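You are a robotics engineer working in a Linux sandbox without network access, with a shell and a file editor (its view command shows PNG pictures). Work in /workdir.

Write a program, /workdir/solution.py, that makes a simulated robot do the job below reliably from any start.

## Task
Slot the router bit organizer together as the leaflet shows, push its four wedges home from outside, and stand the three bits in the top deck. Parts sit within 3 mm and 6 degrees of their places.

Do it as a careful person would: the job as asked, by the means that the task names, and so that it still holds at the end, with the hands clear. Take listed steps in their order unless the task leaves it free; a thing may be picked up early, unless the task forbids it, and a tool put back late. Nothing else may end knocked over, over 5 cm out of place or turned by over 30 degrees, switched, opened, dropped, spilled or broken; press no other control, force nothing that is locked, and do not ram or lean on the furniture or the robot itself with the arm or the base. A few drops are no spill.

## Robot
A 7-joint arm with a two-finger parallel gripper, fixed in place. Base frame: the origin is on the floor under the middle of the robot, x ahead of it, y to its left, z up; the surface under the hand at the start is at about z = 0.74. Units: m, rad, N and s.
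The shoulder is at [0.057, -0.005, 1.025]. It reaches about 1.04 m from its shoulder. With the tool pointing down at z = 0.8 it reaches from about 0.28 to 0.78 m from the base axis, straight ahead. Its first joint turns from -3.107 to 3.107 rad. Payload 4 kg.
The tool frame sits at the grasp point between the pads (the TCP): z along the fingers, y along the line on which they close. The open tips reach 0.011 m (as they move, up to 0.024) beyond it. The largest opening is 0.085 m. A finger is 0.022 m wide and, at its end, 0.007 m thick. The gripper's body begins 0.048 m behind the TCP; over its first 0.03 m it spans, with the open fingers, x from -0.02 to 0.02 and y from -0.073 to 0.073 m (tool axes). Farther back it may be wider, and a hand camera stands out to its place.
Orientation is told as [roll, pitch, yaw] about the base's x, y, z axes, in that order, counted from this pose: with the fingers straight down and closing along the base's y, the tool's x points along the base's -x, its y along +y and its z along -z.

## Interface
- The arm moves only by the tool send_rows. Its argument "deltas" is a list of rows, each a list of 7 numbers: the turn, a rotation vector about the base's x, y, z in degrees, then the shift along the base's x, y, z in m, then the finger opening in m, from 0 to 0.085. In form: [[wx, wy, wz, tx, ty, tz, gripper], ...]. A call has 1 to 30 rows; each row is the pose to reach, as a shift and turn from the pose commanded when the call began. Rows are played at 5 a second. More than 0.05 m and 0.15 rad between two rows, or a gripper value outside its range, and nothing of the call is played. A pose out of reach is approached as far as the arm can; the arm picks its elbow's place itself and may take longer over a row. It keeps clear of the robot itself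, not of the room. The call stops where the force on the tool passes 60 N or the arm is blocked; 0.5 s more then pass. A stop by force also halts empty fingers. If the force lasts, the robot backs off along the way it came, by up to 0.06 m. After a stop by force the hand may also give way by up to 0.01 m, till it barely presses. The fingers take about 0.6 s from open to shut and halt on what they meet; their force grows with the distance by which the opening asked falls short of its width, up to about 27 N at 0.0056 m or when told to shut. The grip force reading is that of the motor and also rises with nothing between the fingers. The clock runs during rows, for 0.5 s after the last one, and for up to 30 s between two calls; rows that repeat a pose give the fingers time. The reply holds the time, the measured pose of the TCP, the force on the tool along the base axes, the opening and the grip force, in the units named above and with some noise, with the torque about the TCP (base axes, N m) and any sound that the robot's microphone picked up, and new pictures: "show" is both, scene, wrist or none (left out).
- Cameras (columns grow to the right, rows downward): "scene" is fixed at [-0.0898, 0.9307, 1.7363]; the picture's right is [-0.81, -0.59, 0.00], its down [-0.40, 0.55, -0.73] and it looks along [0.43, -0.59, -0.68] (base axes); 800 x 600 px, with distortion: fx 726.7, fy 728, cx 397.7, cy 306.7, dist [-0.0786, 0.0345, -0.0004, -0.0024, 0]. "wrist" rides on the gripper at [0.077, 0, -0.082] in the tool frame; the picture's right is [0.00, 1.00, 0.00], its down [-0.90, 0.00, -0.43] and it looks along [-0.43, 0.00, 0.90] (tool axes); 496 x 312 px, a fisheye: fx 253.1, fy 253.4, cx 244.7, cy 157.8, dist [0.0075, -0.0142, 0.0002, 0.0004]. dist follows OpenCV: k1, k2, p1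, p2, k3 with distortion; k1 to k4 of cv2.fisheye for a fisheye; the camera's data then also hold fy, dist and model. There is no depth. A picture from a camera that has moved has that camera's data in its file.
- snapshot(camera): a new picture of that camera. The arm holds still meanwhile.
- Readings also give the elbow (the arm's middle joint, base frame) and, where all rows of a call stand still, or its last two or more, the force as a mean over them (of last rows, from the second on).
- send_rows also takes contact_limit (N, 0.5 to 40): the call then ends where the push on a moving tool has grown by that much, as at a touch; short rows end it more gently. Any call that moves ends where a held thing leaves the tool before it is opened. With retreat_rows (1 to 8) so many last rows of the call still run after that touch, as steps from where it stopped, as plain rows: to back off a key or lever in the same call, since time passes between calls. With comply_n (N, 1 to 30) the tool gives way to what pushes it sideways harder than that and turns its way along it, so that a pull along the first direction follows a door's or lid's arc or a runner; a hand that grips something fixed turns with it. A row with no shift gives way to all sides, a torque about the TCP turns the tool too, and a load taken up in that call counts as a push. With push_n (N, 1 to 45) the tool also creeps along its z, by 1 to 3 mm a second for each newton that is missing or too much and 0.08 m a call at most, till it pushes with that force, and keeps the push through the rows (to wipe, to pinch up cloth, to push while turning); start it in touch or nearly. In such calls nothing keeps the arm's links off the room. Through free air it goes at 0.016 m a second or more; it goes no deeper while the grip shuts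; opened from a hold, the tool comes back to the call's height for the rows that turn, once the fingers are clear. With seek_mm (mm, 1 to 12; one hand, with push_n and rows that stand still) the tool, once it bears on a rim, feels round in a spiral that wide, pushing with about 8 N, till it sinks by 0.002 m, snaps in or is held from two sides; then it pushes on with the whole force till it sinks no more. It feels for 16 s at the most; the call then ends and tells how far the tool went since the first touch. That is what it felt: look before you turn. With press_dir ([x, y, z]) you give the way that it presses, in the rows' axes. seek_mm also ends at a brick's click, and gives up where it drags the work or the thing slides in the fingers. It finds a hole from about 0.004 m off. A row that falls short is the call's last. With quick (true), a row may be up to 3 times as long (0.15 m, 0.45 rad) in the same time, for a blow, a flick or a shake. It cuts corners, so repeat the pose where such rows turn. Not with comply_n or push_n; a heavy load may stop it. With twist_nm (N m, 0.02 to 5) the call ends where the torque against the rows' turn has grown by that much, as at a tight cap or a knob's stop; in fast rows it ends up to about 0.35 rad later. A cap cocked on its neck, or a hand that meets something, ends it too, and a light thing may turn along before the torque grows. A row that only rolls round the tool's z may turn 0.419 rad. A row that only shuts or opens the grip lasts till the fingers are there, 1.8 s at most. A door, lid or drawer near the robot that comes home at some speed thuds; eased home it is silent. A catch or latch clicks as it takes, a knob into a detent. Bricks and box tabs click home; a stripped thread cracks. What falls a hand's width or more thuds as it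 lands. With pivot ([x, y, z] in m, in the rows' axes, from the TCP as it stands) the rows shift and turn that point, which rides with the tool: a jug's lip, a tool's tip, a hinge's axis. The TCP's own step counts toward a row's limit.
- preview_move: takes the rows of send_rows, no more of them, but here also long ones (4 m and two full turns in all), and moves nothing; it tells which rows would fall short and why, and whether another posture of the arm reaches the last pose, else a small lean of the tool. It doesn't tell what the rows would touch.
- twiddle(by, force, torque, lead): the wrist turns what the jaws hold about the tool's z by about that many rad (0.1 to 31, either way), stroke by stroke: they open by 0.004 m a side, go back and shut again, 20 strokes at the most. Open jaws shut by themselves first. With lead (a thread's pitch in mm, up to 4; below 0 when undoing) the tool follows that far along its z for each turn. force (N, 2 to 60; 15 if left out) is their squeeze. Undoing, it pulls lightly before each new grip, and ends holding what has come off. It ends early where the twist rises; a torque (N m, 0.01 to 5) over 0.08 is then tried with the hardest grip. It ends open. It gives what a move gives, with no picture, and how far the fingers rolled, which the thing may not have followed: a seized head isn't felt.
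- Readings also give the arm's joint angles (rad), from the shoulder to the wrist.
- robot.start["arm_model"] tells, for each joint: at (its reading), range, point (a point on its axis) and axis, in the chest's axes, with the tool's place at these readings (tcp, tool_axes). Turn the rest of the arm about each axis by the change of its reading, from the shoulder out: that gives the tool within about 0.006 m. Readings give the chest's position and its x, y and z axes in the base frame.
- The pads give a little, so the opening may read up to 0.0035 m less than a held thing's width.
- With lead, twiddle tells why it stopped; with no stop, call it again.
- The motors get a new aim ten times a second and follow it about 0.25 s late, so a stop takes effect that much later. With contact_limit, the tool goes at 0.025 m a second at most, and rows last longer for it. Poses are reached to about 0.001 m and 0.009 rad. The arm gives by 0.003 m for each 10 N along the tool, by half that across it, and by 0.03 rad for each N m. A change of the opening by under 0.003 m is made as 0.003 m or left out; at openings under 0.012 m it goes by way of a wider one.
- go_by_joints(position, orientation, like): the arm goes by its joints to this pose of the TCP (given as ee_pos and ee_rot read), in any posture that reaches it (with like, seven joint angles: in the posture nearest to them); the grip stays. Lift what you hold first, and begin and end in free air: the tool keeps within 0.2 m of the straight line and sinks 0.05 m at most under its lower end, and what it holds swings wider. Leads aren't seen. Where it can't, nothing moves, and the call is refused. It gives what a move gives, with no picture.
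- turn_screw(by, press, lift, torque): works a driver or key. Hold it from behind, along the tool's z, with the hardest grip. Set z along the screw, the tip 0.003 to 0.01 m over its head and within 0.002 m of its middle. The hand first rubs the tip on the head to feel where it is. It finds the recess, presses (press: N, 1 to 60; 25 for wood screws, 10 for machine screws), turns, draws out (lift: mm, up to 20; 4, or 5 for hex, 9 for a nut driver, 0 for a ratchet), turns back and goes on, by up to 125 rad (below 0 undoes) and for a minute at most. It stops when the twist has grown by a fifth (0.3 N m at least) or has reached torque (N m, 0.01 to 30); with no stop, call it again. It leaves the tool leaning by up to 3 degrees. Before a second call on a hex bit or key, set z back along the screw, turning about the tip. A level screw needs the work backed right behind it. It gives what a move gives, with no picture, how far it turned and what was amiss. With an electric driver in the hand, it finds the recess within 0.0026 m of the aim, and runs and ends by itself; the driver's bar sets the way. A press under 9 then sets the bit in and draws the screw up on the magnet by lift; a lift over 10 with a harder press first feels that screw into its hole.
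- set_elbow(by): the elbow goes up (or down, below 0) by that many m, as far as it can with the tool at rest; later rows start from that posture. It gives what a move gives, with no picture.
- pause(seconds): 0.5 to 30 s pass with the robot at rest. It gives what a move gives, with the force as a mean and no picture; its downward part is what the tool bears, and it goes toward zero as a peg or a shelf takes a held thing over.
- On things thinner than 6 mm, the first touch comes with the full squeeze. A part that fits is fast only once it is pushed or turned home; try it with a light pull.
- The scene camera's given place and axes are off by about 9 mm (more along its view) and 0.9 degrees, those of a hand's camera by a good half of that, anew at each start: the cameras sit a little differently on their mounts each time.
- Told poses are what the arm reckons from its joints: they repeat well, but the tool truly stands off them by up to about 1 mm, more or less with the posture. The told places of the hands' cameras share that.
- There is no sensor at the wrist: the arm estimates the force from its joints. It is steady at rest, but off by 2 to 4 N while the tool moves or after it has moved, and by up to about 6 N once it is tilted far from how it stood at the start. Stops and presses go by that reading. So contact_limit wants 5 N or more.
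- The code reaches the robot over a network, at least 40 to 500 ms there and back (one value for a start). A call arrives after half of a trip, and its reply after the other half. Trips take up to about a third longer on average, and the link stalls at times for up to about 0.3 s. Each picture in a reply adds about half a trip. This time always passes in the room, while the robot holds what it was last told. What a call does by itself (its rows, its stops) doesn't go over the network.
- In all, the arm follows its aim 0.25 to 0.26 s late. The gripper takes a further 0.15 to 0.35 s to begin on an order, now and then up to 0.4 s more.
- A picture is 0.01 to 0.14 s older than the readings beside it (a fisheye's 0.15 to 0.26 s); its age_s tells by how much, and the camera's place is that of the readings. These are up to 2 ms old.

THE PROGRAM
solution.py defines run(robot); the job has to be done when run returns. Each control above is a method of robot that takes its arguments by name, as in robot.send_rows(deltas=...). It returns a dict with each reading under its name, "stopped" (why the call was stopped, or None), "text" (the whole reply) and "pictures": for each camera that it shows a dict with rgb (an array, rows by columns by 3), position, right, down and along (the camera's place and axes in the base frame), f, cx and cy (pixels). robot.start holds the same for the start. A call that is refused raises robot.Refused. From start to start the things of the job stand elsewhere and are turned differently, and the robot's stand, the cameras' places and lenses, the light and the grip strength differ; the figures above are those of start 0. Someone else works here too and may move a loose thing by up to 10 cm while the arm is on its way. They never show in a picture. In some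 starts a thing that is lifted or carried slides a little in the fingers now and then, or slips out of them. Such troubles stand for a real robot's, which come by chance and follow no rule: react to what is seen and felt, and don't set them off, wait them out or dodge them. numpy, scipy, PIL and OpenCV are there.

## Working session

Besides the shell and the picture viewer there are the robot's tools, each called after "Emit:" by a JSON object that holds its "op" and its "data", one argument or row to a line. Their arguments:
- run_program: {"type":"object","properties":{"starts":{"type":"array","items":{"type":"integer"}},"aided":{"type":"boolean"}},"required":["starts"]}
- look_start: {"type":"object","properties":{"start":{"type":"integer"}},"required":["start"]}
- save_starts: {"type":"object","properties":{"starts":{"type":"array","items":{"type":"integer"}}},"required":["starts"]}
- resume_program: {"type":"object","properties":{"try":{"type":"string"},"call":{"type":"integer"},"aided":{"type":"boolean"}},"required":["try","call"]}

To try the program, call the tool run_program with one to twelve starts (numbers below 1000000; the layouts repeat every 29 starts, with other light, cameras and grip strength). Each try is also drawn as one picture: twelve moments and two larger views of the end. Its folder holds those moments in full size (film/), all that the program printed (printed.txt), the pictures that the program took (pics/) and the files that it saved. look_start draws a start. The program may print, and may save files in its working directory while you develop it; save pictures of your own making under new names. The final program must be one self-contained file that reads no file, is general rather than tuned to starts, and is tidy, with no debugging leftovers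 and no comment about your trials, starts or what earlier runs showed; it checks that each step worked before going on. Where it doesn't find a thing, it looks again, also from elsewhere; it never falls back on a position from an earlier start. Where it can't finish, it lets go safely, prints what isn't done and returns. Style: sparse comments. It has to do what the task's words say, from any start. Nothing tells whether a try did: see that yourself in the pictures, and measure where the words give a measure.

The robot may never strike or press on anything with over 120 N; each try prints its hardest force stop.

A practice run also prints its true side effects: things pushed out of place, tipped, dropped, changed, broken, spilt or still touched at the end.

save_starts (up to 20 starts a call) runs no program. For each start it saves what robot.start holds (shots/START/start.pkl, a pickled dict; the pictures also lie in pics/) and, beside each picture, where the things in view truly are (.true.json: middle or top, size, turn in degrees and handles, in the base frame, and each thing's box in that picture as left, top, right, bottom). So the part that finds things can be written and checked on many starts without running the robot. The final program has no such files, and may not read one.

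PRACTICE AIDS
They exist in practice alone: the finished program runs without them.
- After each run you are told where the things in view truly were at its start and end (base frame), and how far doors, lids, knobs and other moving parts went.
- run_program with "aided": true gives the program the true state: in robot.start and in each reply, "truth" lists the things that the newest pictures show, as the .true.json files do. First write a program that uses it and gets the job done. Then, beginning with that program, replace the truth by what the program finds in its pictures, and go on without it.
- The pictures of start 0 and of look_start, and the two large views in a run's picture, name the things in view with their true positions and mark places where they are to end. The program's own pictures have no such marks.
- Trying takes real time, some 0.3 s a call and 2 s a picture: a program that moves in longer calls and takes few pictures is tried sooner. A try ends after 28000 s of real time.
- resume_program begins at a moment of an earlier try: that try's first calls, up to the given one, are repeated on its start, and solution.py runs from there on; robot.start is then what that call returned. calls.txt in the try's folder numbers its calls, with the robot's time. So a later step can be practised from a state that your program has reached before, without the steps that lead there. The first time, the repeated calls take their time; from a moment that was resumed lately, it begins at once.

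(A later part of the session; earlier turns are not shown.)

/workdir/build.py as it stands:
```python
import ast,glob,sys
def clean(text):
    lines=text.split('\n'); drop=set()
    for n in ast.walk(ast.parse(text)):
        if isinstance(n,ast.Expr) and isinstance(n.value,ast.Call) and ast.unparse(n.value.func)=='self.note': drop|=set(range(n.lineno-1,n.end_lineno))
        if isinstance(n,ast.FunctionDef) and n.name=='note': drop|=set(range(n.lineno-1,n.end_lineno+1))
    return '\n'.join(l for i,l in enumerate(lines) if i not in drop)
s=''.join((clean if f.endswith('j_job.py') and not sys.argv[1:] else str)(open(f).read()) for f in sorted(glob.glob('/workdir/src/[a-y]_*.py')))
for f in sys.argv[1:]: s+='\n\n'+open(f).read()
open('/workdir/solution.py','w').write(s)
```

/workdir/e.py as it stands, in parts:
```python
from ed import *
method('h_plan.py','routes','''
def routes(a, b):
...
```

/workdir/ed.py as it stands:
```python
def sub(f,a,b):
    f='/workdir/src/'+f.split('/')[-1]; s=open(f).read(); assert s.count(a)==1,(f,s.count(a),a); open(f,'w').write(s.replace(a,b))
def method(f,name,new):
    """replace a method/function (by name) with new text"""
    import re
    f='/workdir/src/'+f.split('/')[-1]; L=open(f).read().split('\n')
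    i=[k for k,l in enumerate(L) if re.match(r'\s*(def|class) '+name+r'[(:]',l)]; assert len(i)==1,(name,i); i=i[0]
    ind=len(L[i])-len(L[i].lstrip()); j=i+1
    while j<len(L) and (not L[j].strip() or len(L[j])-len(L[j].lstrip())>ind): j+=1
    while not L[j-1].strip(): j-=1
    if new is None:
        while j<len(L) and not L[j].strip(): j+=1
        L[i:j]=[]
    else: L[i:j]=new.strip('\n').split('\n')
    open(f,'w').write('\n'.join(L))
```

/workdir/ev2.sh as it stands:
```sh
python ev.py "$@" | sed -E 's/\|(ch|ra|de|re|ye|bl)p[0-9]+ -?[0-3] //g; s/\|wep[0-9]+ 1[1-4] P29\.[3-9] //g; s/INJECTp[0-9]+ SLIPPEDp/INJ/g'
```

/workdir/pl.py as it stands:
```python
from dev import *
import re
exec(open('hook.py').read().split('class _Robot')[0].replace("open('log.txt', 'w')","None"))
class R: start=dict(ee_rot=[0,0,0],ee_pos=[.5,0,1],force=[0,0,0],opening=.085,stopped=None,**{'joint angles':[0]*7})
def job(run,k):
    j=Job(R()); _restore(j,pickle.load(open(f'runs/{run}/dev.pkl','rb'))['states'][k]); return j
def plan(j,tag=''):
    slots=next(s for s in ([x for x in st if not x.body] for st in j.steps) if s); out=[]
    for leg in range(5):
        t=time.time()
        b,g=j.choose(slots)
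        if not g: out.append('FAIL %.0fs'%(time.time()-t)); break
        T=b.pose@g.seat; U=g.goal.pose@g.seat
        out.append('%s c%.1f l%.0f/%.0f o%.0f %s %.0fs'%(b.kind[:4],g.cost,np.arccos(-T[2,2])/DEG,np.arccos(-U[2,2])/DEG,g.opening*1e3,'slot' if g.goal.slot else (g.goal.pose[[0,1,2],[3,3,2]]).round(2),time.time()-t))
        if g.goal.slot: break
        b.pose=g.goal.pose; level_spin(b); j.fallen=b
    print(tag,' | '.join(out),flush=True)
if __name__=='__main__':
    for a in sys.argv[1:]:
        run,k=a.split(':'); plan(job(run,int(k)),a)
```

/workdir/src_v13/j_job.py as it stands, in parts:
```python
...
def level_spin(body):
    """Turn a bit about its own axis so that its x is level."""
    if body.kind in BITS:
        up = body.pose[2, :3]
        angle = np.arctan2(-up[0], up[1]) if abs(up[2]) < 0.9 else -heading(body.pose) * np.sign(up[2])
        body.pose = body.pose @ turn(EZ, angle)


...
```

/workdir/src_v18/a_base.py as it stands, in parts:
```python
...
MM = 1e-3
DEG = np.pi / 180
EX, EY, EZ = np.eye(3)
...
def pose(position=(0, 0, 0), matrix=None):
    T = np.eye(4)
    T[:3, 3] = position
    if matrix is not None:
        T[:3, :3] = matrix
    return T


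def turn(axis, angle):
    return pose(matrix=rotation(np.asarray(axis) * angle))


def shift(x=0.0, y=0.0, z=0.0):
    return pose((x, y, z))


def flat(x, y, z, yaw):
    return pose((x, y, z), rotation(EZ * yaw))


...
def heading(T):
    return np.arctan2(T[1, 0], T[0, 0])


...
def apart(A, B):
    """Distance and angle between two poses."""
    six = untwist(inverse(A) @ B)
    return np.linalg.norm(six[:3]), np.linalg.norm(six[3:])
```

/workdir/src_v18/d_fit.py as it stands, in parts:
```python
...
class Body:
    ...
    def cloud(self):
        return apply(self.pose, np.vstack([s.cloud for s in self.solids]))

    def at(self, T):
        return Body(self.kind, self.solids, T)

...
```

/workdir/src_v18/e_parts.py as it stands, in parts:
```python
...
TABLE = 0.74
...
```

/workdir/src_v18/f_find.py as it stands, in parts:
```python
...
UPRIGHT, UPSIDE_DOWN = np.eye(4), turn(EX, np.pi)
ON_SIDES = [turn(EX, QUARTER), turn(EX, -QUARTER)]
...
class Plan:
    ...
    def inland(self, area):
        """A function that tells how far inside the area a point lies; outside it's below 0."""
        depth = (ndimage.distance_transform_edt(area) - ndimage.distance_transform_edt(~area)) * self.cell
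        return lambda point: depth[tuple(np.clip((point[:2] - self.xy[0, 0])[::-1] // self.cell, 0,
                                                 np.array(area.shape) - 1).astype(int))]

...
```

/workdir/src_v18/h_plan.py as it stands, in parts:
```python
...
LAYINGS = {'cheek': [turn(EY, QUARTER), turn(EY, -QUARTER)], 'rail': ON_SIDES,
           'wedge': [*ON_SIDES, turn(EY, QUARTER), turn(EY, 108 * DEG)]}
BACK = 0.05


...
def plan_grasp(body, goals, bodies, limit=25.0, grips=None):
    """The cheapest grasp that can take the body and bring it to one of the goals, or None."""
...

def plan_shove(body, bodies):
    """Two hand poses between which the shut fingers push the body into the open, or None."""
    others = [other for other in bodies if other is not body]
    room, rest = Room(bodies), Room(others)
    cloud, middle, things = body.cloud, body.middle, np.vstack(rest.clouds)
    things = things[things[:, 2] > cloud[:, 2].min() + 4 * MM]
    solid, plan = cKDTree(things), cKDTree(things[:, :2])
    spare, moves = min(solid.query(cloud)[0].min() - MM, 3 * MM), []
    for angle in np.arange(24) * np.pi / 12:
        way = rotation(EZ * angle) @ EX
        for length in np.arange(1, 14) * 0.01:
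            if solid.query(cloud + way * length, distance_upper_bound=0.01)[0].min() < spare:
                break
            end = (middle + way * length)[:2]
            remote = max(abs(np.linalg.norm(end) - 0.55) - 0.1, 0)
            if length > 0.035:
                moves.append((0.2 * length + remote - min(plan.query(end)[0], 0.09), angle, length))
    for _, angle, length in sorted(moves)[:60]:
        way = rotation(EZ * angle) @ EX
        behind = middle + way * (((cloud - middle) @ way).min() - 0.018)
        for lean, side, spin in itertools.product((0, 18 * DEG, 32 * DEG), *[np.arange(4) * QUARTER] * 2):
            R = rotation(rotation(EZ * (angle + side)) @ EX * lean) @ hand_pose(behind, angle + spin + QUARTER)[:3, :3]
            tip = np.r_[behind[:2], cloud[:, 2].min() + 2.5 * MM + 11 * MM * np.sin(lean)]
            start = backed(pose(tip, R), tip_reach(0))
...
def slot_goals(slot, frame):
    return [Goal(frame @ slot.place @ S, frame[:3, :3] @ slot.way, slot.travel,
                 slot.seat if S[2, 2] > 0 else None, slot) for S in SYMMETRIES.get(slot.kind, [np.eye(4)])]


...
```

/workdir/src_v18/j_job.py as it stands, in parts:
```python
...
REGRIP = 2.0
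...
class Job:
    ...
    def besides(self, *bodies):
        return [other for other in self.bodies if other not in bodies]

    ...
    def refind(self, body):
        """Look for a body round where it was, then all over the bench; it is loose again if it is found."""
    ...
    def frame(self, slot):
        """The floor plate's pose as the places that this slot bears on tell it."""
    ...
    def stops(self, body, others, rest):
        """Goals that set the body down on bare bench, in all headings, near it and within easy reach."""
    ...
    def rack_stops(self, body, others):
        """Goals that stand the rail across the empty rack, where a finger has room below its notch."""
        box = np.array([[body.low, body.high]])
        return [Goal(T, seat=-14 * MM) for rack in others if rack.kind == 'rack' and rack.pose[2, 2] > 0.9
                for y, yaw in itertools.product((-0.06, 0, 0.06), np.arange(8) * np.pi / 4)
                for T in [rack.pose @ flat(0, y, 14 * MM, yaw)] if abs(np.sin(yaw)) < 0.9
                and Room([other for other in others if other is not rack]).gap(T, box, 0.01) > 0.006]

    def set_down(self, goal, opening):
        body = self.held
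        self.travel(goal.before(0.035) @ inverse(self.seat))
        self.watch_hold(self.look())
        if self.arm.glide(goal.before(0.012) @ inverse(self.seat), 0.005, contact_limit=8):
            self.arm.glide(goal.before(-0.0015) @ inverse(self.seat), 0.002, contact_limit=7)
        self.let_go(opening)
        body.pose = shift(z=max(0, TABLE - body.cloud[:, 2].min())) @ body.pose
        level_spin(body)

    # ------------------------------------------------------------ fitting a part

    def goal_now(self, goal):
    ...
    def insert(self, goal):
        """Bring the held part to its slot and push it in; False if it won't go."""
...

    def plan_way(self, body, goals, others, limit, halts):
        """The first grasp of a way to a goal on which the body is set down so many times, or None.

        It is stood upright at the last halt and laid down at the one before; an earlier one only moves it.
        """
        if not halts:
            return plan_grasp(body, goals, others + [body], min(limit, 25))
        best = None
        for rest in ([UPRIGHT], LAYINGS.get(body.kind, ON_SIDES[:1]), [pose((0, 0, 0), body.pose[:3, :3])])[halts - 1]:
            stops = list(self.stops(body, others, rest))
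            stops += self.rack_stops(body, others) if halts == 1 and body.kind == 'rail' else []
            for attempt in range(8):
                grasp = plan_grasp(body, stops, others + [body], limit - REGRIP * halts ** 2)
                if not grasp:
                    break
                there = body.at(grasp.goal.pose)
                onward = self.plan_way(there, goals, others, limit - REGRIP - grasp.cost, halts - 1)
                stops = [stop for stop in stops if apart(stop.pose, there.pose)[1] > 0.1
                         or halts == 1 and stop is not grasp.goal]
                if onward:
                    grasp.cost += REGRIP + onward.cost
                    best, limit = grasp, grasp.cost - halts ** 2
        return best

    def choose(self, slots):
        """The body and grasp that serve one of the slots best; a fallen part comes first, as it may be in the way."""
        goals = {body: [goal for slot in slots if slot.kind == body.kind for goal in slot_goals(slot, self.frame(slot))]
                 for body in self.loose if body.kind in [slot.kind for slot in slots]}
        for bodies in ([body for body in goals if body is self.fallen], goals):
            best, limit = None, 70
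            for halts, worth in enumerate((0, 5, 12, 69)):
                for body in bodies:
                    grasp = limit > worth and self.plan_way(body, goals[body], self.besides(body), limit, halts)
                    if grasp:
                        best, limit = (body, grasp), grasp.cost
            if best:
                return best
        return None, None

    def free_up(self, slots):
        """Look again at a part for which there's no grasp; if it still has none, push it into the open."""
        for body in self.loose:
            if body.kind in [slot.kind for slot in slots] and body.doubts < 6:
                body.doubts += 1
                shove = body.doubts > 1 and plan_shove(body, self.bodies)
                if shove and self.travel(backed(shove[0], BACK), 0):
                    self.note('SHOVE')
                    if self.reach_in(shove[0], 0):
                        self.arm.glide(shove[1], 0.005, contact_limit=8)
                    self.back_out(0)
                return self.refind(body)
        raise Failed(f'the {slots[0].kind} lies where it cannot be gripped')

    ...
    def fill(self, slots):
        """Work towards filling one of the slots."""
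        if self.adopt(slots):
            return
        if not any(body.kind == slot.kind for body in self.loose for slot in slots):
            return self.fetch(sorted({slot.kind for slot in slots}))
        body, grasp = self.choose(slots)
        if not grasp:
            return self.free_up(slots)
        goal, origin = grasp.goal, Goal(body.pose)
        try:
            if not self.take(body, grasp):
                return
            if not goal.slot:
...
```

```bash
cd /workdir && python build.py && sh ev2.sh 024 | cut -c1-900; grep -c jump runs/024_start*/log.txt | tr '\n' ' '
```

```text
88: |rap27 INJ31 hunt0.35 hunt0.73 refindp40 |ra>asidep40 x |ra>asidep42 |ra>asidep47 |rap52 no-confirmp54 no-confirmp54 hunt0.29 refindp57 x |rap57 INJ61 hunt0.72 refindp64 |ra>asidep64 |ra>asidep69 REFUSEDp69 REFUSEDp70 INJ73 REFUSEDp75 hunt0.78 refindp76 |ra>asidep76 x |ra>asidep78 REFUSEDp78 REFUSEDp79 |dep92 INJ96 hunt0.38 hunt0.71 refindp105 |dep105 INJ109 hunt0.82 refindp112 hunt0.4 hunt0.7 refindp121 hunt0.74 refindp124 hunt0.62 refindp127 SHOVEp127 hunt0.74 refindp130 |dep130 25 25 23 23 SLIDp138 25 22 22 22 SLIDp144 PARKp144 |dep145 SLIDp152 35 34 33 31 SLIDp156 SLIDp157 SLIDp158 SLIDp159 SLIDp160 PARKp160 T:out of reach, approached as REFUSEDp160 T:out of reach, approached as REFUSEDp160 T:out of reach, approached as REFUSEDp160 T:out of reach, approached as REFUSEDp160 TRAVELp160 T:out of reach, approached as |dep161 REFUSEDp161 no-confirmp162 T:out of reach, approached as T:
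89: |chp18 11 11 11 1 hunt0.29 hunt0.28 hunt0.35 refindp60 |wep77 INJ81 refindp84 |yep108 INJ112 tumble0.55 refindp118 |ye>asidep118 |rep132 INJ136 refindp139 |re>asidep139 |re>asidep144 AUDITp167 END 1273s real 1326 cpu 199
90: |chp9 SLIDp14 2 |rap27 SLIPPEDp31 hunt0.73 refindp34 |dep43 SLIPPEDp47 hunt0.78 refindp50 |wep76 SAGp81 12 P29.6 |blp109 INJ113 refindp116 |bl>asidep116 |bl>asidep121 |blp126 INJ130 refindp133 |bl>asidep133 |rep147 INJ151 refindp154 |re>asidep154 INJ158 refindp161 |re>asidep161 x |re>asidep162 INJ166 refindp169 |re>asidep169 |rep174 28 0 AUDITp183 END 1207s real 1248 cpu 172
91: |chp18 INJ22 hunt0.61 refindp25 |rap34 INJ38 hunt0.18 refindp41 |ra>asidep41 |dep55 x |dep57 no-confirmp58 hunt0.81 refindp61 x |dep61 INJ65 hunt0.69 refindp68 |dep68 29 20 -1 |dep77 INJ81 hunt0.8 refindp84 AUDITp152 END 927s real 1090 cpu 152
92: |chp9 INJ13 hunt0.56 refindp16 |chp16 INJ20 hunt0.57 refindp23 |chp32 INJ36 hunt0.7 refindp39 |ch>asidep39 x |ch>asidep43 SLIDp64 |dep75 no-confirmp77 no-confirmp77 hunt0.8 refindp80 x |wep89 INJ93 refindp96 |wep96 INJ100 refindp103 |we>asidep103 |we>asidep108 x |we>asidep111 no-confirmp112 refindp115 x |we>asidep115 refindp147 SHOVEp147 refindp150 |we>asidep150 |we>asidep155 x |we>asidep159 |we>asidep164 AUDITp204 END 1575s real 1501 cpu 197
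93: |chp9 INJ13 hunt0.6 refindp16 |ch>asidep16 |ch>asidep21 INJ25 hunt0.71 refindp28 |ch>asidep28 SLIDp33 |chp33 SLIPPEDp37 hunt0.68 refindp40 |ch>asidep40 INJ44 hunt0.55 refindp47 |ch>asidep47 |ch>asidep52 |chp57 SLIDp62 0 |chp66 INJ70 hunt0.68 refindp73 |ch>asidep73 INJ77 REFUSEDp79 hunt0.68 refindp80 |ch>asidep80 SLIDp85 |chp85 SLIPPEDp89 hunt0.18 no-confirmp92 hunt0.63 refindp98 |ch>asidep98 |ch>asidep103 |dep135 SLIDp140 -0 |wep152 SAGp157 13 P29.6 AUDITp203 END 1251s real 1374 cpu 211
94: |rap27 15 -1 SLIDp34 SLIDp35 -0 |dep39 INJ43 hunt0.76 refindp46 |we>asidep88 no-confirmp91 no-confirmp91 x |we>asidep91 no-confirmp92 refindp95 x |we>asidep95 INJ99 refindp102 |we>asidep102 |we>asidep107 |blp120 INJ124 refindp127 SLIDp134 |yep136 no-confirmp137 tumble0.3 tumble0.46 refindp146 x |yep155 no-confirmp156 refindp159 x |ye>asidep159 REFUSEDp163 AUDITp173 END 1028s real 1190 cpu 175
95: |chp9 INJ13 hunt0.22 no-confirmp16 hunt0.68 refindp22 |ch>asidep22 |ch>asidep27 no-confirmp29 no-confirmp29 hunt0.74 refindp32 x |ch>asidep32 |ch>asidep37 |chp42 INJ46 hunt0.67 refindp49 |ch>asidep49 x |ch>asidep52 x |ch>asidep53 x |ch>asidep57 x |ch>asidep58 |ch>asidep63 INJ67 hunt0.77 refindp70 |ch>asidep70 |chp75 INJ79 hunt0.21 no-confirmp82 hunt0.63 refindp88 |ch>asidep88 |ch>asidep93 |chp107 INJ111 hunt0.63 refindp114 |rap123 no-confirmp124 hunt0.71 refindp127 x |ra>asidep127 REFUSEDp131 |wep159 12 P30.0 |wep167 SAGp172 13 P29.7 |wep175 13 P30.0 |blp200 no-confirmp201 refindp204 x |rep204 no-confirmp205 refindp208 x |re>asidep208 x |bl>asidep210 |bl>asidep215 |re>asidep229 |re>asidep234 AUDITp248 END 1598s real 1704 cpu 314
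96: |chp18 INJ22 hunt0.28 no-confirmp25 hunt0.39 hunt0.64 refindp37 |chp37 INJ41 hunt0.27 no-confirmp44 hunt0.38 hunt0.64 refindp56 |ch>asidep56 |ch>asidep61 no-confirmp62 hunt0.24 refindp65 x |ch>asidep65 |chp70 SLIPPEDp74 hunt0.43 no-confirmp77 hunt0.64 refindp83 |dep110 INJ114 hunt0.75 refindp117 |wep142 INJ146 refindp149 |wep149 INJ153 refindp156 |we>asidep156 |we>asidep161 |rep182 no-confirmp183 refindp186 x |re>asidep204 |re>asidep209 AUDITp223 END 1391s real 1518 cpu 246
97: |ra>asidep27 SLIDp32 |rap32 INJ36 hunt0.72 refindp39 |ra>asidep39 |ra>asidep44 REFUSEDp48 |rap49 16 0 |dep58 INJ62 hunt0.81 refindp65 |dep65 SLIDp70 0 |wep91 INJ95 refindp98 |wep106 INJ110 refindp113 |wep113 INJ117 refindp120 |blp154 SLIPPEDp158 refindp161 |bl>asidep161 |bl>asidep166 SLIDp171 |blp171 SLIPPEDp175 refindp178 |bl>asidep178 |bl>asidep183 |bl>asidep188 SLIDp193 AUDITp202 END 1453s real 1509 cpu 249
runs/024_start88/log.txt:22 runs/024_start89/log.txt:18 runs/024_start90/log.txt:25 runs/024_start91/log.txt:13 runs/024_start92/log.txt:21 runs/024_start93/log.txt:20 runs/024_start94/log.txt:17 runs/024_start95/log.txt:29 runs/024_start96/log.txt:23 runs/024_start97/log.txt:25 
```

```bash
cd /workdir && awk '$3=="p104"{f=1} f&&$3=="p139"{exit} f' runs/024_start88/log.txt | grep -v " conf s\| trk s\|jump" | cut -c1-170; python rv.py 024_start88 "[108,109,111,120,126,129,133,134,136]" 3 1
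```

```text
(no output)
```

View /workdir/v/a.jpg

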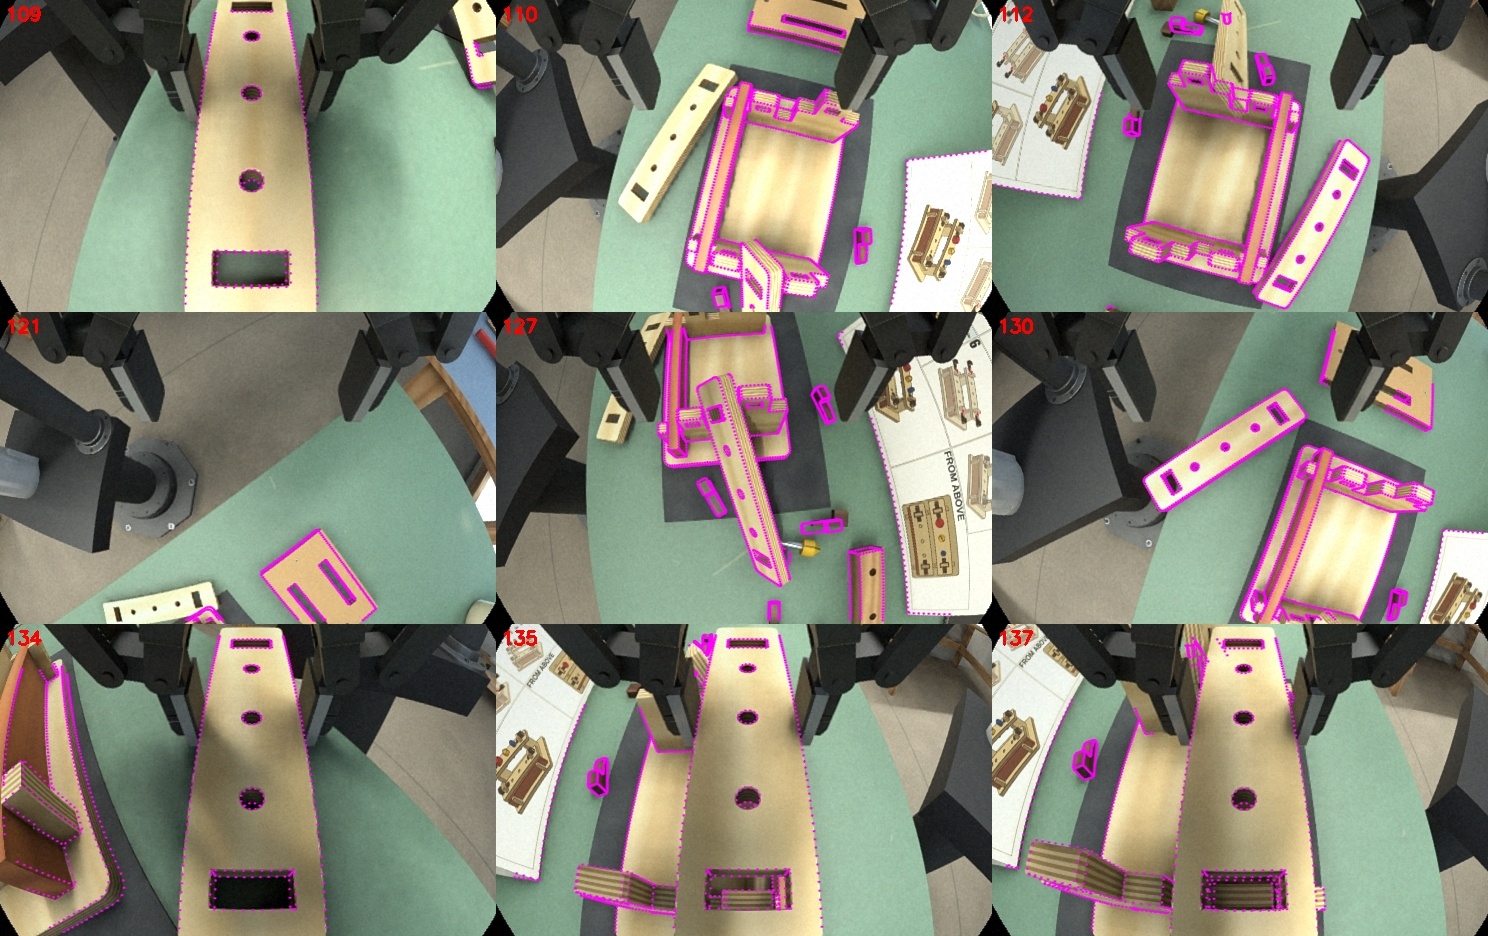

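```bash
cd /workdir && awk '$3=="p130"{f=1} f&&$3=="p161"{exit} f' runs/024_start88/log.txt | grep -v " conf s\| trk s\|jump\|confirm\|REFUSED\|TEXT out" | cut -c1-150 | head -70; grep -n "FILL" runs/024_start88/log.txt | sed -n 14,26p | cut -c1-60; cat pl2.py | head -30
```

```text
1200 c414 p130   track True [-0.81  1.21  0.15  0.06 -0.13 -0.02]
1200 c414 p130    hunt s 0.74 F 0
1200 c414 p130   refind deck True [165. 359. 746.] [-0.01 -0.01 -1.  ]
1200 c414 p130 FILL 22 ['lower deck']
1200 c414 p130  take deck [165. 359. 746.] cost 0.7 lean 7 open 64/58 seat [ -2.6   0.  -13.5] -> lower deck
1224 c424 p134    gripped d [-0.1   0.48  0.12 -0.05 -0.04 -0.08] s 0.8 F 0
1227 c425 p134  took True opening 45.9
1230 c427 p135    inhand d [0.26 0.   0.08 0.   0.08 0.  ] s [0.78 0.78] F 0
1230 c427 p135   track True [ 0.22 -0.19  0.02  0.06 -0.11 -0.04] [ 0.05 -0.04 -0.    0.01  0.   -0.11] [-0.14  0.16  0.01 -0.03 -0.01  0.12]
1230 c427 p135    miss astray 1.48 short 61.56 F 0
1233 c429 p136    inhand d [-0.07 -0.    0.    0.   -0.45  0.  ] s [0.81 0.81] F 0
1233 c429 p136   track True [ 1.06  1.69  0.1  -0.13  0.04  1.37] [ 0.01 -0.05 -0.07  0.03  0.02 -0.15] [ 0.03  0.32  0.14  0.01 -0.01 -0.02]
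1233 c429 p136    miss astray 6.0 short 33.68 F 0
1236 c431 p137    inhand d [ 0.17  0.   -0.32  0.   -0.38  0.  ] s [0.83 0.83] F 0
1236 c431 p137   track True [-0.26  0.56 -0.08  0.07  0.1   0.16] [ 0.09  0.05 -0.02 -0.01  0.02  0.04] [-0.06  0.41  0.07 -0.02 -0.01 -0.03]
1236 c431 p137    miss astray 1.23 short 34.49 F 0
1243 c432 p137   STOP stopped in row 26: the force on the tool changed by as much as was asked; the commanded po F [-1.6 -0.5  1. ]
1243 c432 p137    push short 24.8 off [-0.5  -0.98 24.8 ] rot [-0.02  0.36  0.25] F [-1.6 -0.5  1. ]
1251 c434 p137   STOP stopped in row 5: the force on the tool changed by as much as was asked; the commanded pos F [-2.   1.   0.3]
1251 c434 p137    push short 24.61 off [-0.08 -0.3  24.61] rot [0.2  0.59 0.22] F [-2.   1.   0.3]
1260 c436 p137   STOP stopped in row 6: the force on the tool changed by as much as was asked; the commanded pos F [-1.3  1.   0.6]
1260 c436 p137    push short 23.29 off [-0.75 -0.43 23.29] rot [ 0.09  0.13 -0.11] F [-1.3  1.   0.6]
1269 c438 p137   STOP stopped in row 6: the force on the tool changed by as much as was asked; the commanded pos F [-3.1  0.1  1.1]
1269 c438 p137    push short 22.9 off [-0.02 -0.3  22.9 ] rot [ 0.09  0.24 -0.28] F [-3.1  0.1  1.1]
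1269 c439 p138    inhand d [ 1.33  0.    0.11  0.   -5.32  0.  ] s [0.36 0.73] F 0
1269 c439 p138    SLID F 0
1269 c439 p138   track True [ 0.2   0.08  0.18  0.1  -0.14  0.06] [ 0.07 -0.06 -0.02  0.02 -0.    0.04] [-0.    0.42  0.03 -0.04 -0.01 -0.01]
1269 c439 p138    miss astray 9.91 short 22.77 F 0
1273 c441 p139    inhand d [ 0.02 -0.   -0.41  0.    0.25  0.  ] s [0.71 0.71] F 0
1273 c441 p139   track True [0.61 2.99 0.25 0.04 0.06 1.55] [ 0.06 -0.05  0.02  0.04 -0.02 -0.07] [-0.01  0.31  0.03  0.01  0.    0.05]
1273 c441 p139    miss astray 6.66 short 33.5 F 0
1276 c443 p140    inhand d [ 0.03 -0.   -0.36  0.    0.2   0.  ] s [0.72 0.72] F 0
1276 c443 p140   track True [ 0.68  1.31  0.14 -0.08  0.04  0.97] [ 0.02 -0.08  0.01  0.04 -0.05 -0.07] [0.16 0.36 0.07 0.   0.04 0.21]
1276 c443 p140    miss astray 4.92 short 33.9 F 0
1278 c445 p141    inhand d [ 0.06 -0.   -0.62  0.    0.17  0.  ] s [0.7 0.7] F 0
1278 c445 p141   track True [ 0.28  0.47  0.39  0.13 -0.15  0.34] [ 0.1   0.05  0.    0.03 -0.01 -0.05] [-0.35  0.65 -0.07  0.01 -0.01  0.12]
1278 c445 p141    miss astray 2.51 short 33.54 F 0
1280 c447 p142    inhand d [ 0.09  0.   -0.69  0.    0.48  0.  ] s [0.69 0.7 ] F 0
1280 c447 p142   track True [-0.1   0.99 -0.61  0.04  0.04  0.3 ] [ 0.11 -0.11 -0.05  0.02 -0.02 -0.06] [-0.16  0.76  0.04 -0.01 -0.01  0.15]
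1280 c447 p142    miss astray 2.76 short 34.14 F 0
1283 c449 p143    inhand d [ 0.15 -0.   -0.69  0.    0.29  0.  ] s [0.69 0.69] F 0
1283 c449 p143   track True [ 0.07  0.06  0.05 -0.11 -0.03  0.06] [ 0.15 -0.21 -0.04  0.02 -0.05 -0.1 ] [-0.15  0.62  0.05 -0.02 -0.01  0.12]
1283 c449 p143    miss astray 1.69 short 34.12 F 0
1290 c450 p143   STOP stopped in row 25: the force on the tool changed by as much as was asked; the commanded po F [-0.9 -0.7  0.1]
1290 c450 p143    push short 24.62 off [ 0.15 -0.21 24.62] rot [-0.2  -0.29  0.59] F [-0.9 -0.7  0.1]
1299 c452 p143   STOP stopped in row 6: the force on the tool changed by as much as was asked; the commanded pos F [-2.5  0.   0.1]
1299 c452 p143    push short 22.12 off [-0.99 -0.4  22.12] rot [-0.2  -0.17  0.07] F [-2.5  0.   0.1]
1308 c454 p143   STOP stopped in row 5: the force on the tool changed by as much as was asked; the commanded pos F [ 0.2 -0.4  0.1]
1308 c454 p143    push short 21.53 off [-0.95 -0.19 21.53] rot [ 0.08 -0.06  0.18] F [ 0.2 -0.4  0.1]
1316 c456 p143   STOP stopped in row 5: the force on the tool changed by as much as was asked; the commanded pos F [-1.2 -0.3  0.8]
1316 c456 p143    push short 21.62 off [-0.6   0.07 21.62] rot [-0.2  -0.17  0.19] F [-1.2 -0.3  0.8]
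1316 c457 p144    inhand d [ 1.52  0.   -0.71  0.   -5.21  0.  ] s [0.31 0.7 ] F 0
1316 c457 p144    SLID F 0
1316 c457 p144   track True [-0.89  2.57  0.22  0.06  0.06  1.75] [ 0.01 -0.2  -0.1  -0.   -0.06  0.17] [ 0.71  0.72  0.08 -0.03  0.02 -0.17]
1316 c457 p144    miss astray 11.4 short 22.22 F 0
1320 c458 p144    PARK F [-2.4 -0.6  0.1]
1327 c461 p145    inhand d [ 0.49  0.   -0.39  0.   -0.16  0.  ] s [0.81 0.81] F 0
1337 c465 p145 FILL 23 ['lower deck']
1337 c465 p145  take deck [166. 359. 747.] cost 0.7 lean 7 open 64/58 seat [ -2.6   0.  -13.4] -> lower deck
1352 c475 p149    gripped d [ 0.2   0.5   0.09 -0.09 -0.07 -0.18] s 0.78 F 0
1354 c476 p149  took True opening 45.9
1360 c478 p150    inhand d [-0.17  0.   -0.04  0.   -0.12  0.  ] s [0.78 0.78] F 0
1360 c478 p150   track True [ 0.75  1.2  -0.15 -0.25 -0.04  0.32] [-0.07 -0.17 -0.01  0.02 -0.05 -0.1 ] [0.11 0.25 0.11 0.01 0.09 0.11]
1360 c478 p150    miss astray 1.88 short 61.99 F 0
1364 c480 p151    inhand d [ 0.08  0.    0.13  0.   -0.38  0.  ] s [0.4 0.4] F 0
1366 c482 p152    inhand d [  2.73   0.    -0.43   0.   -10.06   0.  ] s [0.3  0.77] F 0
1366 c482 p152    SLID F 0
1366 c482 p152   track True [ 0.48 -0.22  0.11  0.03 -0.03  0.07] [-0.04 -0.18 -0.04  0.05  0.02  0.  ] [ 0.18  0.36  0.12  0.01 -0.   -0.05]
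1366 c482 p152    miss astray 18.12 short 46.77 F 0
1370 c483 p152   STOP stopped in row 9: the force on the tool changed by as much as was asked; the commanded pos F [-1.2 -0.2 -1.7]
184:664 c248 p78 FILL 13 ['rail']
197:724 c269 p83 FILL 14 ['rail']
224:774 c292 p92 FILL 15 ['rail']
226:774 c292 p92 FILL 16 ['lower deck']
245:865 c331 p105 FILL 17 ['lower deck']
263:946 c358 p112 FILL 18 ['lower deck']
270:1019 c379 p121 FILL 19 ['lower deck']
276:1069 c388 p124 FILL 20 ['lower deck']
282:1119 c397 p127 FILL 21 ['lower deck']
289:1200 c414 p130 FILL 22 ['lower deck']
359:1337 c465 p145 FILL 23 ['lower deck']
437:1504 c522 p161 FILL 24 ['lower deck']
452:1552 c538 p165 FILL 25 ['lower deck']
from pl import *
# random drops: plan only
rng=np.random.default_rng(int(sys.argv[1])); runs=sorted(glob.glob('runs/01[45]_*'))
for it in range(int(sys.argv[2])):
    run=runs[rng.integers(len(runs))][5:]; S=pickle.load(open(f'runs/{run}/dev.pkl','rb'))['states']; k=rng.integers(len(S)); j=job(run,k)
    todo=[s for s in ([x for x in st if not x.body] for st in j.steps) if s]
    if not todo: continue
    bs=[b for b in j.loose if b.kind==todo[0][0].kind]
    if not bs: continue
    b=bs[0]; rests=RESTS.get(b.kind,[UPRIGHT]+LAYINGS['cheek']); r=rng.integers(1,len(rests))
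    if b.kind=='deck': r=0
    for tr in range(200):
        t=rng.uniform()**2; xy=b.middle[:2]*(1-t)+j.floor.pose[:2,3]*t+rng.normal(0,.04,2); c=b.at(turn(EZ,rng.uniform(0,6.3))@rests[r]); c.pose=pose(np.r_[xy-c.middle[:2],TABLE-c.cloud[:,2].min()])@c.pose
        if cKDTree(np.vstack([o.cloud for o in j.besides(b)])).query(c.cloud)[0].min()>.004: break
    b.pose=c.pose; level_spin(b); j.fallen=b
    plan(j,'%s:%d r%d R%.2f'%(run[4:],k,r,np.hypot(*xy)))
```

```bash
cd /workdir && cat pl.py | head -30; cat > /tmp/t.py <<'E'
import os,sys; os.chdir('/workdir'); sys.path.insert(0,'/workdir')
from pl import *
j=job('024_start88',17); b=j.loose[-1]; print(b.kind,b.pose.round(2),b.middle)
plan(j,'88')
others=j.besides(b)
for name,rest in (('same',pose((0,0,0),b.pose[:3,:3])),('edge+',ON_SIDES[0]),('edge-',ON_SIDES[1]),('t+',turn(EX,65*DEG)),('t-',turn(EX,-65*DEG)),('t++',turn(EX,115*DEG)),('flat',UPRIGHT),('ud',UPSIDE_DOWN)):
    g=plan_grasp(b,list(j.stops(b,others,rest)),others+[b],60); print(name,g and (round(g.cost,1),g.width,g.seat[:3,3]))
for rest in (ON_SIDES):
    b.pose=next(j.stops(b,others,rest)).pose; plan(j,'open edge')
E
python /tmp/t.py
```

```text
from dev import *
import re
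exec(open('hook.py').read().split('class _Robot')[0].replace("open('log.txt', 'w')","None"))
class R: start=dict(ee_rot=[0,0,0],ee_pos=[.5,0,1],force=[0,0,0],opening=.085,stopped=None,**{'joint angles':[0]*7})
def job(run,k):
    j=Job(R()); _restore(j,pickle.load(open(f'runs/{run}/dev.pkl','rb'))['states'][k]); return j
def plan(j,tag=''):
    slots=next(s for s in ([x for x in st if not x.body] for st in j.steps) if s); out=[]
    for leg in range(5):
        t=time.time()
        b,g=j.choose(slots)
        if not g: out.append('FAIL %.0fs'%(time.time()-t)); break
        T=b.pose@g.seat; U=g.goal.pose@g.seat
        out.append('%s c%.1f l%.0f/%.0f o%.0f %s %.0fs'%(b.kind[:4],g.cost,np.arccos(-T[2,2])/DEG,np.arccos(-U[2,2])/DEG,g.opening*1e3,'slot' if g.goal.slot else (g.goal.pose[[0,1,2],[3,3,2]]).round(2),time.time()-t))
        if g.goal.slot: break
        b.pose=g.goal.pose; level_spin(b); j.fallen=b
    print(tag,' | '.join(out),flush=True)
if __name__=='__main__':
    for a in sys.argv[1:]:
        run,k=a.split(':'); plan(job(run,int(k)),a)
deck [[-0.78 -0.54 -0.32  0.45]
 [ 0.48 -0.17 -0.86  0.33]
 [ 0.41 -0.82  0.39  0.8 ]
 [ 0.    0.    0.    1.  ]] [0.45 0.33 0.8 ]
88 deck c0.4 l2/0 o64 slot 6s
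same (np.float64(5.7), 0.012, array([-0.01, -0.02,  0.01]))
edge+ None
edge- (np.float64(5.6), 0.012, array([ 0.03, -0.01,  0.01]))
t+ None
t- (np.float64(6.7), 0.012, array([-0.01, -0.03,  0.01]))
t++ None
flat None
ud None
open edge deck c0.4 l2/0 o64 slot 48s
open edge deck c0.4 l2/0 o64 slot 5s
```

```bash
cd /workdir && cat res.py; python - <<'E'
from ed import *
sub('h_plan.py','''BACK = 0.05
''','''# A deck on edge can't be turned flat in one grip, so it's let go at a slant from which it tips over.
STANDINGS = {'deck': [UPRIGHT, *(turn(EX, angle * DEG) for angle in (-115, -65, 65, 115))]}
BACK = 0.05
''')
sub('h_plan.py','''def plan_shove(body, bodies):''','''def plan_shove(body, bodies, inland):''')
sub('h_plan.py','''            remote = max(abs(np.linalg.norm(end) - 0.55) - 0.1, 0)
''','''            remote = max(abs(np.linalg.norm(end) - 0.55) - 0.1, body.radius + 0.03 - inland(end), 0)
''')
sub('j_job.py','plan_shove(body, self.bodies)','plan_shove(body, self.bodies, self.plan.inland(self.area))')
method('j_job.py','plan_way','''    def plan_way(self, body, goals, others, limit, halts):
        """The first grasp of a way to a goal on which the body is set down so many times, or None.

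        It is stood upright at the last halt and laid down at the one before; an earlier one only moves it.
        """
        if not halts:
            return plan_grasp(body, goals, others + [body], min(limit, 25))
        best, as_is = None, [pose((0, 0, 0), body.pose[:3, :3])]
        for rest in (STANDINGS.get(body.kind, [UPRIGHT]), LAYINGS.get(body.kind, ON_SIDES[:1]), as_is)[halts - 1]:
            stops = list(self.stops(body, others, rest))
            stops += self.rack_stops(body, others) if halts == 1 and body.kind == 'rail' else []
            for attempt in range(8):
                grasp = plan_grasp(body, stops, others + [body], limit - REGRIP * halts ** 2)
                if not grasp:
                    break
                T = grasp.goal.pose
                stops = [stop for stop in stops if apart(stop.pose, T)[1] > 0.1 or halts == 1 and stop is not grasp.goal]
                if halts == 1 and body.kind == 'deck':
                    T = flat(*T[:2, 3], TABLE, heading(T))
                onward = self.plan_way(body.at(T), goals, others, limit - REGRIP - grasp.cost, halts - 1)
                if onward:
                    grasp.cost += REGRIP + onward.cost
                    best, limit = grasp, grasp.cost - halts ** 2
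        return best
''')
method('j_job.py','choose','''    def choose(self, slots):
        """The body and grasp that serve one of the slots best; a fallen part comes first, as it may be in the way."""
        goals = {body: [goal for slot in slots if slot.kind == body.kind for goal in slot_goals(slot, self.frame(slot))]
                 for body in self.wanted(slots)}
        for bodies in ([body for body in goals if body is self.fallen], goals):
            best, limit = None, 70
            for halts, worth in enumerate((0, 5, 12, 69)):
                for body in bodies:
                    grasp = limit > worth and self.plan_way(body, goals[body], self.besides(body), limit, halts)
                    if grasp:
                        best, limit = (body, grasp), grasp.cost
            if best:
                return best
        return None, None
''')
sub('j_job.py','''    def choose(self, slots):''','''    def wanted(self, slots):
        """The loose parts for these slots, or just a large one that lies against the organizer."""
        bodies = [body for body in self.loose if body.kind in [slot.kind for slot in slots]]
        organizer = cKDTree(np.vstack([body.cloud for body in self.built]))
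        return [body for body in bodies if body.radius > 0.05 and body.cloud[:, 2].max() > TABLE + 0.02
                and organizer.query(body.cloud)[0].min() < 4 * MM] or bodies

    def choose(self, slots):''')
sub('j_job.py','''        for body in self.loose:
            if body.kind in [slot.kind for slot in slots] and body.doubts < 6:
''','''        for body in self.wanted(slots):
            if body.doubts < 6:
''')
sub('j_job.py','''        if not any(body.kind == slot.kind for body in self.loose for slot in slots):
''','''        if not self.wanted(slots):
''')
E
cat > /tmp/t.py <<'E'
import os,sys; os.chdir('/workdir'); sys.path.insert(0,'/workdir')
from pl import *
j=job('024_start88',17); b=j.loose[-1]
plan(j,'88')
for k in range(6):
    j=job('024_start88',17); b=j.loose[-1]; j.fallen=b; j.loose=[o for o in j.loose if o is b or o.kind!='deck']
    b.pose=list(j.stops(b,j.besides(b),ON_SIDES[k%2]))[k*3].pose; plan(j,'open edge')
E
python /tmp/t.py
```

```text
import sys,pickle,os
D=pickle.load(open(f'runs/{sys.argv[1]}/dev.pkl','rb')); s=D['states'][int(sys.argv[2])]
open('resume_state.py','w').write('RESUME = '+repr(s)+'\n')
os.system('python build.py resume_state.py hook.py '+' '.join(sys.argv[3:])); print('call',s['calls'])
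88 deck c9.0 l23/33 o30 [-0.06  0.68 -0.42] 4s | deck c8.5 l26/26 o30 [-0.06  0.68 -0.42] 3s | deck c8.5 l26/26 o30 [-0.06  0.68 -0.42] 3s | deck c8.5 l26/26 o30 [-0.06  0.68 -0.42] 3s | deck c8.5 l26/26 o30 [-0.06  0.68 -0.42] 3s
open edge deck c7.3 l0/25 o30 [0.63 0.02 0.42] 3s | deck c8.3 l25/25 o30 [0.63 0.02 0.42] 3s | deck c8.3 l25/25 o30 [0.63 0.02 0.42] 3s | deck c8.3 l25/25 o30 [0.63 0.02 0.42] 3s | deck c8.3 l25/25 o30 [0.63 0.02 0.42] 3s
open edge deck c7.3 l0/25 o30 [ 0.62 -0.01 -0.42] 3s | deck c8.3 l25/25 o30 [ 0.62 -0.01 -0.42] 2s | deck c8.3 l25/25 o30 [ 0.62 -0.01 -0.42] 2s | deck c8.3 l25/25 o30 [ 0.62 -0.01 -0.42] 2s | deck c8.3 l25/25 o30 [ 0.62 -0.01 -0.42] 2s
open edge deck c7.4 l0/25 o30 [ 0.62 -0.05  0.42] 3s | deck c8.3 l25/25 o30 [ 0.62 -0.05  0.42] 2s | deck c8.3 l25/25 o30 [ 0.62 -0.05  0.42] 3s | deck c8.3 l25/25 o30 [ 0.62 -0.05  0.42] 3s | deck c8.3 l25/25 o30 [ 0.62 -0.05  0.42] 3s
open edge deck c7.3 l0/25 o30 [-0.06  0.62 -0.42] 3s | deck c8.3 l25/25 o30 [-0.05  0.62 -0.42] 3s | deck c8.3 l25/25 o30 [-0.05  0.62 -0.42] 3s | deck c8.3 l25/25 o30 [-0.05  0.62 -0.42] 3s | deck c8.3 l25/25 o30 [-0.05  0.62 -0.42] 3s
open edge deck c7.3 l0/25 o30 [ 0.61 -0.06  0.42] 3s | deck c8.3 l25/25 o30 [ 0.61 -0.06  0.42] 3s | deck c8.3 l25/25 o30 [ 0.61 -0.06  0.42] 3s | deck c8.3 l25/25 o30 [ 0.61 -0.06  0.42] 3s | deck c8.3 l25/25 o30 [ 0.61 -0.06  0.42] 2s
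open edge deck c7.4 l0/25 o30 [ 0.62  0.01 -0.42] 5s | deck c8.3 l25/25 o30 [ 0.62  0.01 -0.42] 2s | deck c8.3 l25/25 o30 [ 0.62  0.01 -0.42] 2s | deck c8.3 l25/25 o30 [ 0.62  0.01 -0.42] 2s | deck c8.3 l25/25 o30 [ 0.62  0.01 -0.42] 2s
```

```bash
cd /workdir && python - <<'E'
from ed import *
sub('j_job.py','''        body.pose = shift(z=max(0, TABLE - body.cloud[:, 2].min())) @ body.pose
        level_spin(body)
''','''        body.pose = shift(z=max(0, TABLE - body.cloud[:, 2].min())) @ body.pose
        level_spin(body)
        if body.radius > 0.05 and np.abs(body.pose[2, :3]).max() < 0.95:
            self.refind(body)
''')
E
awk 'length>120{print FILENAME":"FNR": "$0}' src/[a-y]_*.py | grep -v self.note; python res.py 024_start88 17
```

```text
src/j_job.py:651:                 stops = [stop for stop in stops if apart(stop.pose, T)[1] > 0.1 or halts == 1 and stop is not grasp.goal]
call 331
```

Emit:
{"op": "resume_program", "data": {
  "try": "024_start88",
  "call": 331,
  "aided": true
}}

```text
start 88: the program ran to its end; ended at 1374 s after 161 calls; force stops 0; side effects: none; picture: runs/025_start88/film.png
truly, at the start (base frame, m): organizer floor middle [0.328, 0.417, 0.748], turned -46.0 degrees; stepped cheek middle [0.174, 0.591, 0.798], turned -45.0 degrees; stepped cheek middle [0.132, 0.634, 0.798], turned -45.0 degrees; notched rail middle [0.01, 0.719, 0.758], turned -14.0 degrees; drilled deck middle [0.447, 0.107, 0.746], turned -33.0 degrees; locking wedge middle [0.451, 0.474, 0.751], turned 153.0 degrees; locking wedge middle [0.568, 0.23, 0.75], turned -52.0 degrees; drilled deck middle [0.559, 0.147, 0.746], turned -45.0 degrees; locking wedge middle [0.537, 0.351, 0.75], turned 44.0 degrees; locking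 wedge middle [0.418, 0.298, 0.752], turned 160.0 degrees; red router bit middle [0.632, 0.233, 0.762], turned 59.0 degrees; yellow router bit middle [0.515, 0.296, 0.765], turned -56.0 degrees; blue router bit middle [0.69, 0.135, 0.766], turned 35.0 degrees
truly, at the end (base frame, m): organizer floor middle [0.328, 0.418, 0.748], turned -46.0 degrees; stepped cheek middle [0.273, 0.469, 0.799], turned -46.0 degrees; stepped cheek middle [0.374, 0.365, 0.799], turned -46.0 degrees; notched rail middle [0.066, 0.542, 0.746], turned 126.0 degrees; drilled deck middle [0.447, 0.107, 0.746], turned -33.0 degrees; locking wedge middle [0.451, 0.474, 0.751], turned 153.0 degrees; locking wedge middle [0.568, 0.23, 0.75], turned -52.0 degrees; drilled deck middle [0.428, 0.329, 0.806], turned -38.0 degrees; locking wedge middle [0.537, 0.351, 0.75], turned 44.0 degrees; locking wedge middle [0.418, 0.298, 0.752], turned 160.0 degrees; red router bit middle [0.632, 0.233, 0.762], turned 59.0 degrees; yellow router bit middle [0.515, 0.296, 0.765], turned -56.0 degrees; blue router bit middle [0.69, 0.135, 0.766], turned 35.0 degrees; leaflet middle [0.626, 0.54, 0.873], turned -38.0 degrees
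Stopped: the lower deck would not go in.
Not done: lower deck, top deck, lower wedge of the left cheek, lower wedge of the right cheek, top wedge of the left cheek, top wedge of the right cheek, red bit, yellow bit, blue bit
```

```bash
cd /workdir && grep -v " conf s\| trk s\|jump" runs/025_start88/log.txt | cut -c1-150 | head -40; sed -n 328,338p runs/024_start88/calls.txt; python rv.py 025_start88 "[0,1,2,3,4,5]" 3 1
```

```text
0 c331 p0 FILL 0 ['lower deck']
0 c331 p0  take deck [447. 326. 801.] cost 9.0 lean 23 open 30/24 seat [-14.7 -25.2   6. ] -> aside
871 c333 p1   confirm False [ 0.  0. -0.  0.  0.  0.] z 739.1
892 c342 p4   track True [-0.05 -0.79  0.25  0.13  0.18 -0.17]
892 c342 p4    hunt s 0.6 F 0
892 c342 p4   refind deck True [430. 329. 806.] [-0.46  0.73  0.5 ]
892 c342 p4  took False opening 85.1
892 c342 p4 FILL 1 ['lower deck']
892 c342 p4  take deck [430. 329. 806.] cost 10.7 lean 30 open 30/24 seat [12.8 24.3  6. ] -> aside
921 c348 p5   confirm True [ 5.67 -9.02 -3.6  -1.19 -1.22  2.76] z 734.2
921 c348 p5  took False opening 85.1
921 c348 p5 FILL 2 ['lower deck']
921 c348 p5  take deck [429. 327. 796.] cost 10.8 lean 32 open 30/24 seat [12.8 24.3  6. ] -> aside
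944 c353 p6   confirm True [ 2.24 -8.4  -0.42  0.54  0.99 -1.41] z 724.1
944 c353 p6  took False opening 85.1
944 c353 p6 FILL 3 ['lower deck']
944 c353 p6  take deck [425. 324. 788.] cost 10.6 lean 32 open 30/24 seat [14.7 25.2  6. ] -> aside
953 c355 p7   confirm True [ 0.37 -3.35 -0.13 -0.25  0.18 -0.88] z 720.3
956 c357 p8   confirm False [-0.  0. -0.  0.  0.  0.] z 720.3
956 c357 p8   confirm False [-0.  0. -0.  0.  0.  0.] z 720.3
977 c366 p11   track True [ 0.12 -0.36  0.08 -0.03 -0.01 -0.17]
977 c366 p11    hunt s 0.66 F 0
977 c366 p11   refind deck True [429. 329. 806.] [-0.46  0.74  0.5 ]
977 c366 p11  took False opening 85.1
977 c366 p11 FILL 4 ['lower deck']
977 c366 p11  take deck [429. 329. 806.] cost 10.6 lean 30 open 30/24 seat [12.8 24.3  6. ] -> aside
992 c368 p12   confirm True [ 5.99 -9.32 -3.51 -1.52 -1.24  2.56] z 733.8
992 c368 p12  took False opening 85.1
992 c368 p12 FILL 5 ['lower deck']
992 c368 p12  take deck [429. 327. 795.] cost 10.8 lean 32 open 30/24 seat [12.8 24.3  6. ] -> aside
1016 c373 p13   confirm True [ 1.61 -9.18 -0.69  0.46  0.9  -1.29] z 723.5
1016 c373 p13  took False opening 85.1
1016 c373 p13 FILL 6 ['lower deck']
1016 c373 p13  take deck [425. 324. 787.] cost 10.5 lean 32 open 30/24 seat [14.7 25.2  6. ] -> aside
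1026 c375 p14   confirm True [ 0.54 -1.84  0.31  0.49  0.4  -1.39] z 720.1
1028 c377 p15   confirm False [ 0. -0.  0.  0.  0.  0.] z 720.1
1028 c377 p15   confirm False [ 0. -0.  0.  0.  0.  0.] z 720.1
1049 c386 p18   track True [-0.06  0.19 -0.01  0.07  0.   -0.03]
1049 c386 p18    hunt s 0.66 F 0
1049 c386 p18   refind deck True [429. 329. 806.] [ 0.46  0.74 -0.49]
328 862.4 s send_rows
329 862.8 s snapshot
330 865.3 s send_rows
331 865.6 s snapshot
332 893.6 s send_rows
333 895.0 s send_rows
334 897.4 s send_rows
335 900.8 s go_by_joints
336 903.1 s send_rows
337 903.5 s snapshot
338 906.0 s send_rows
```

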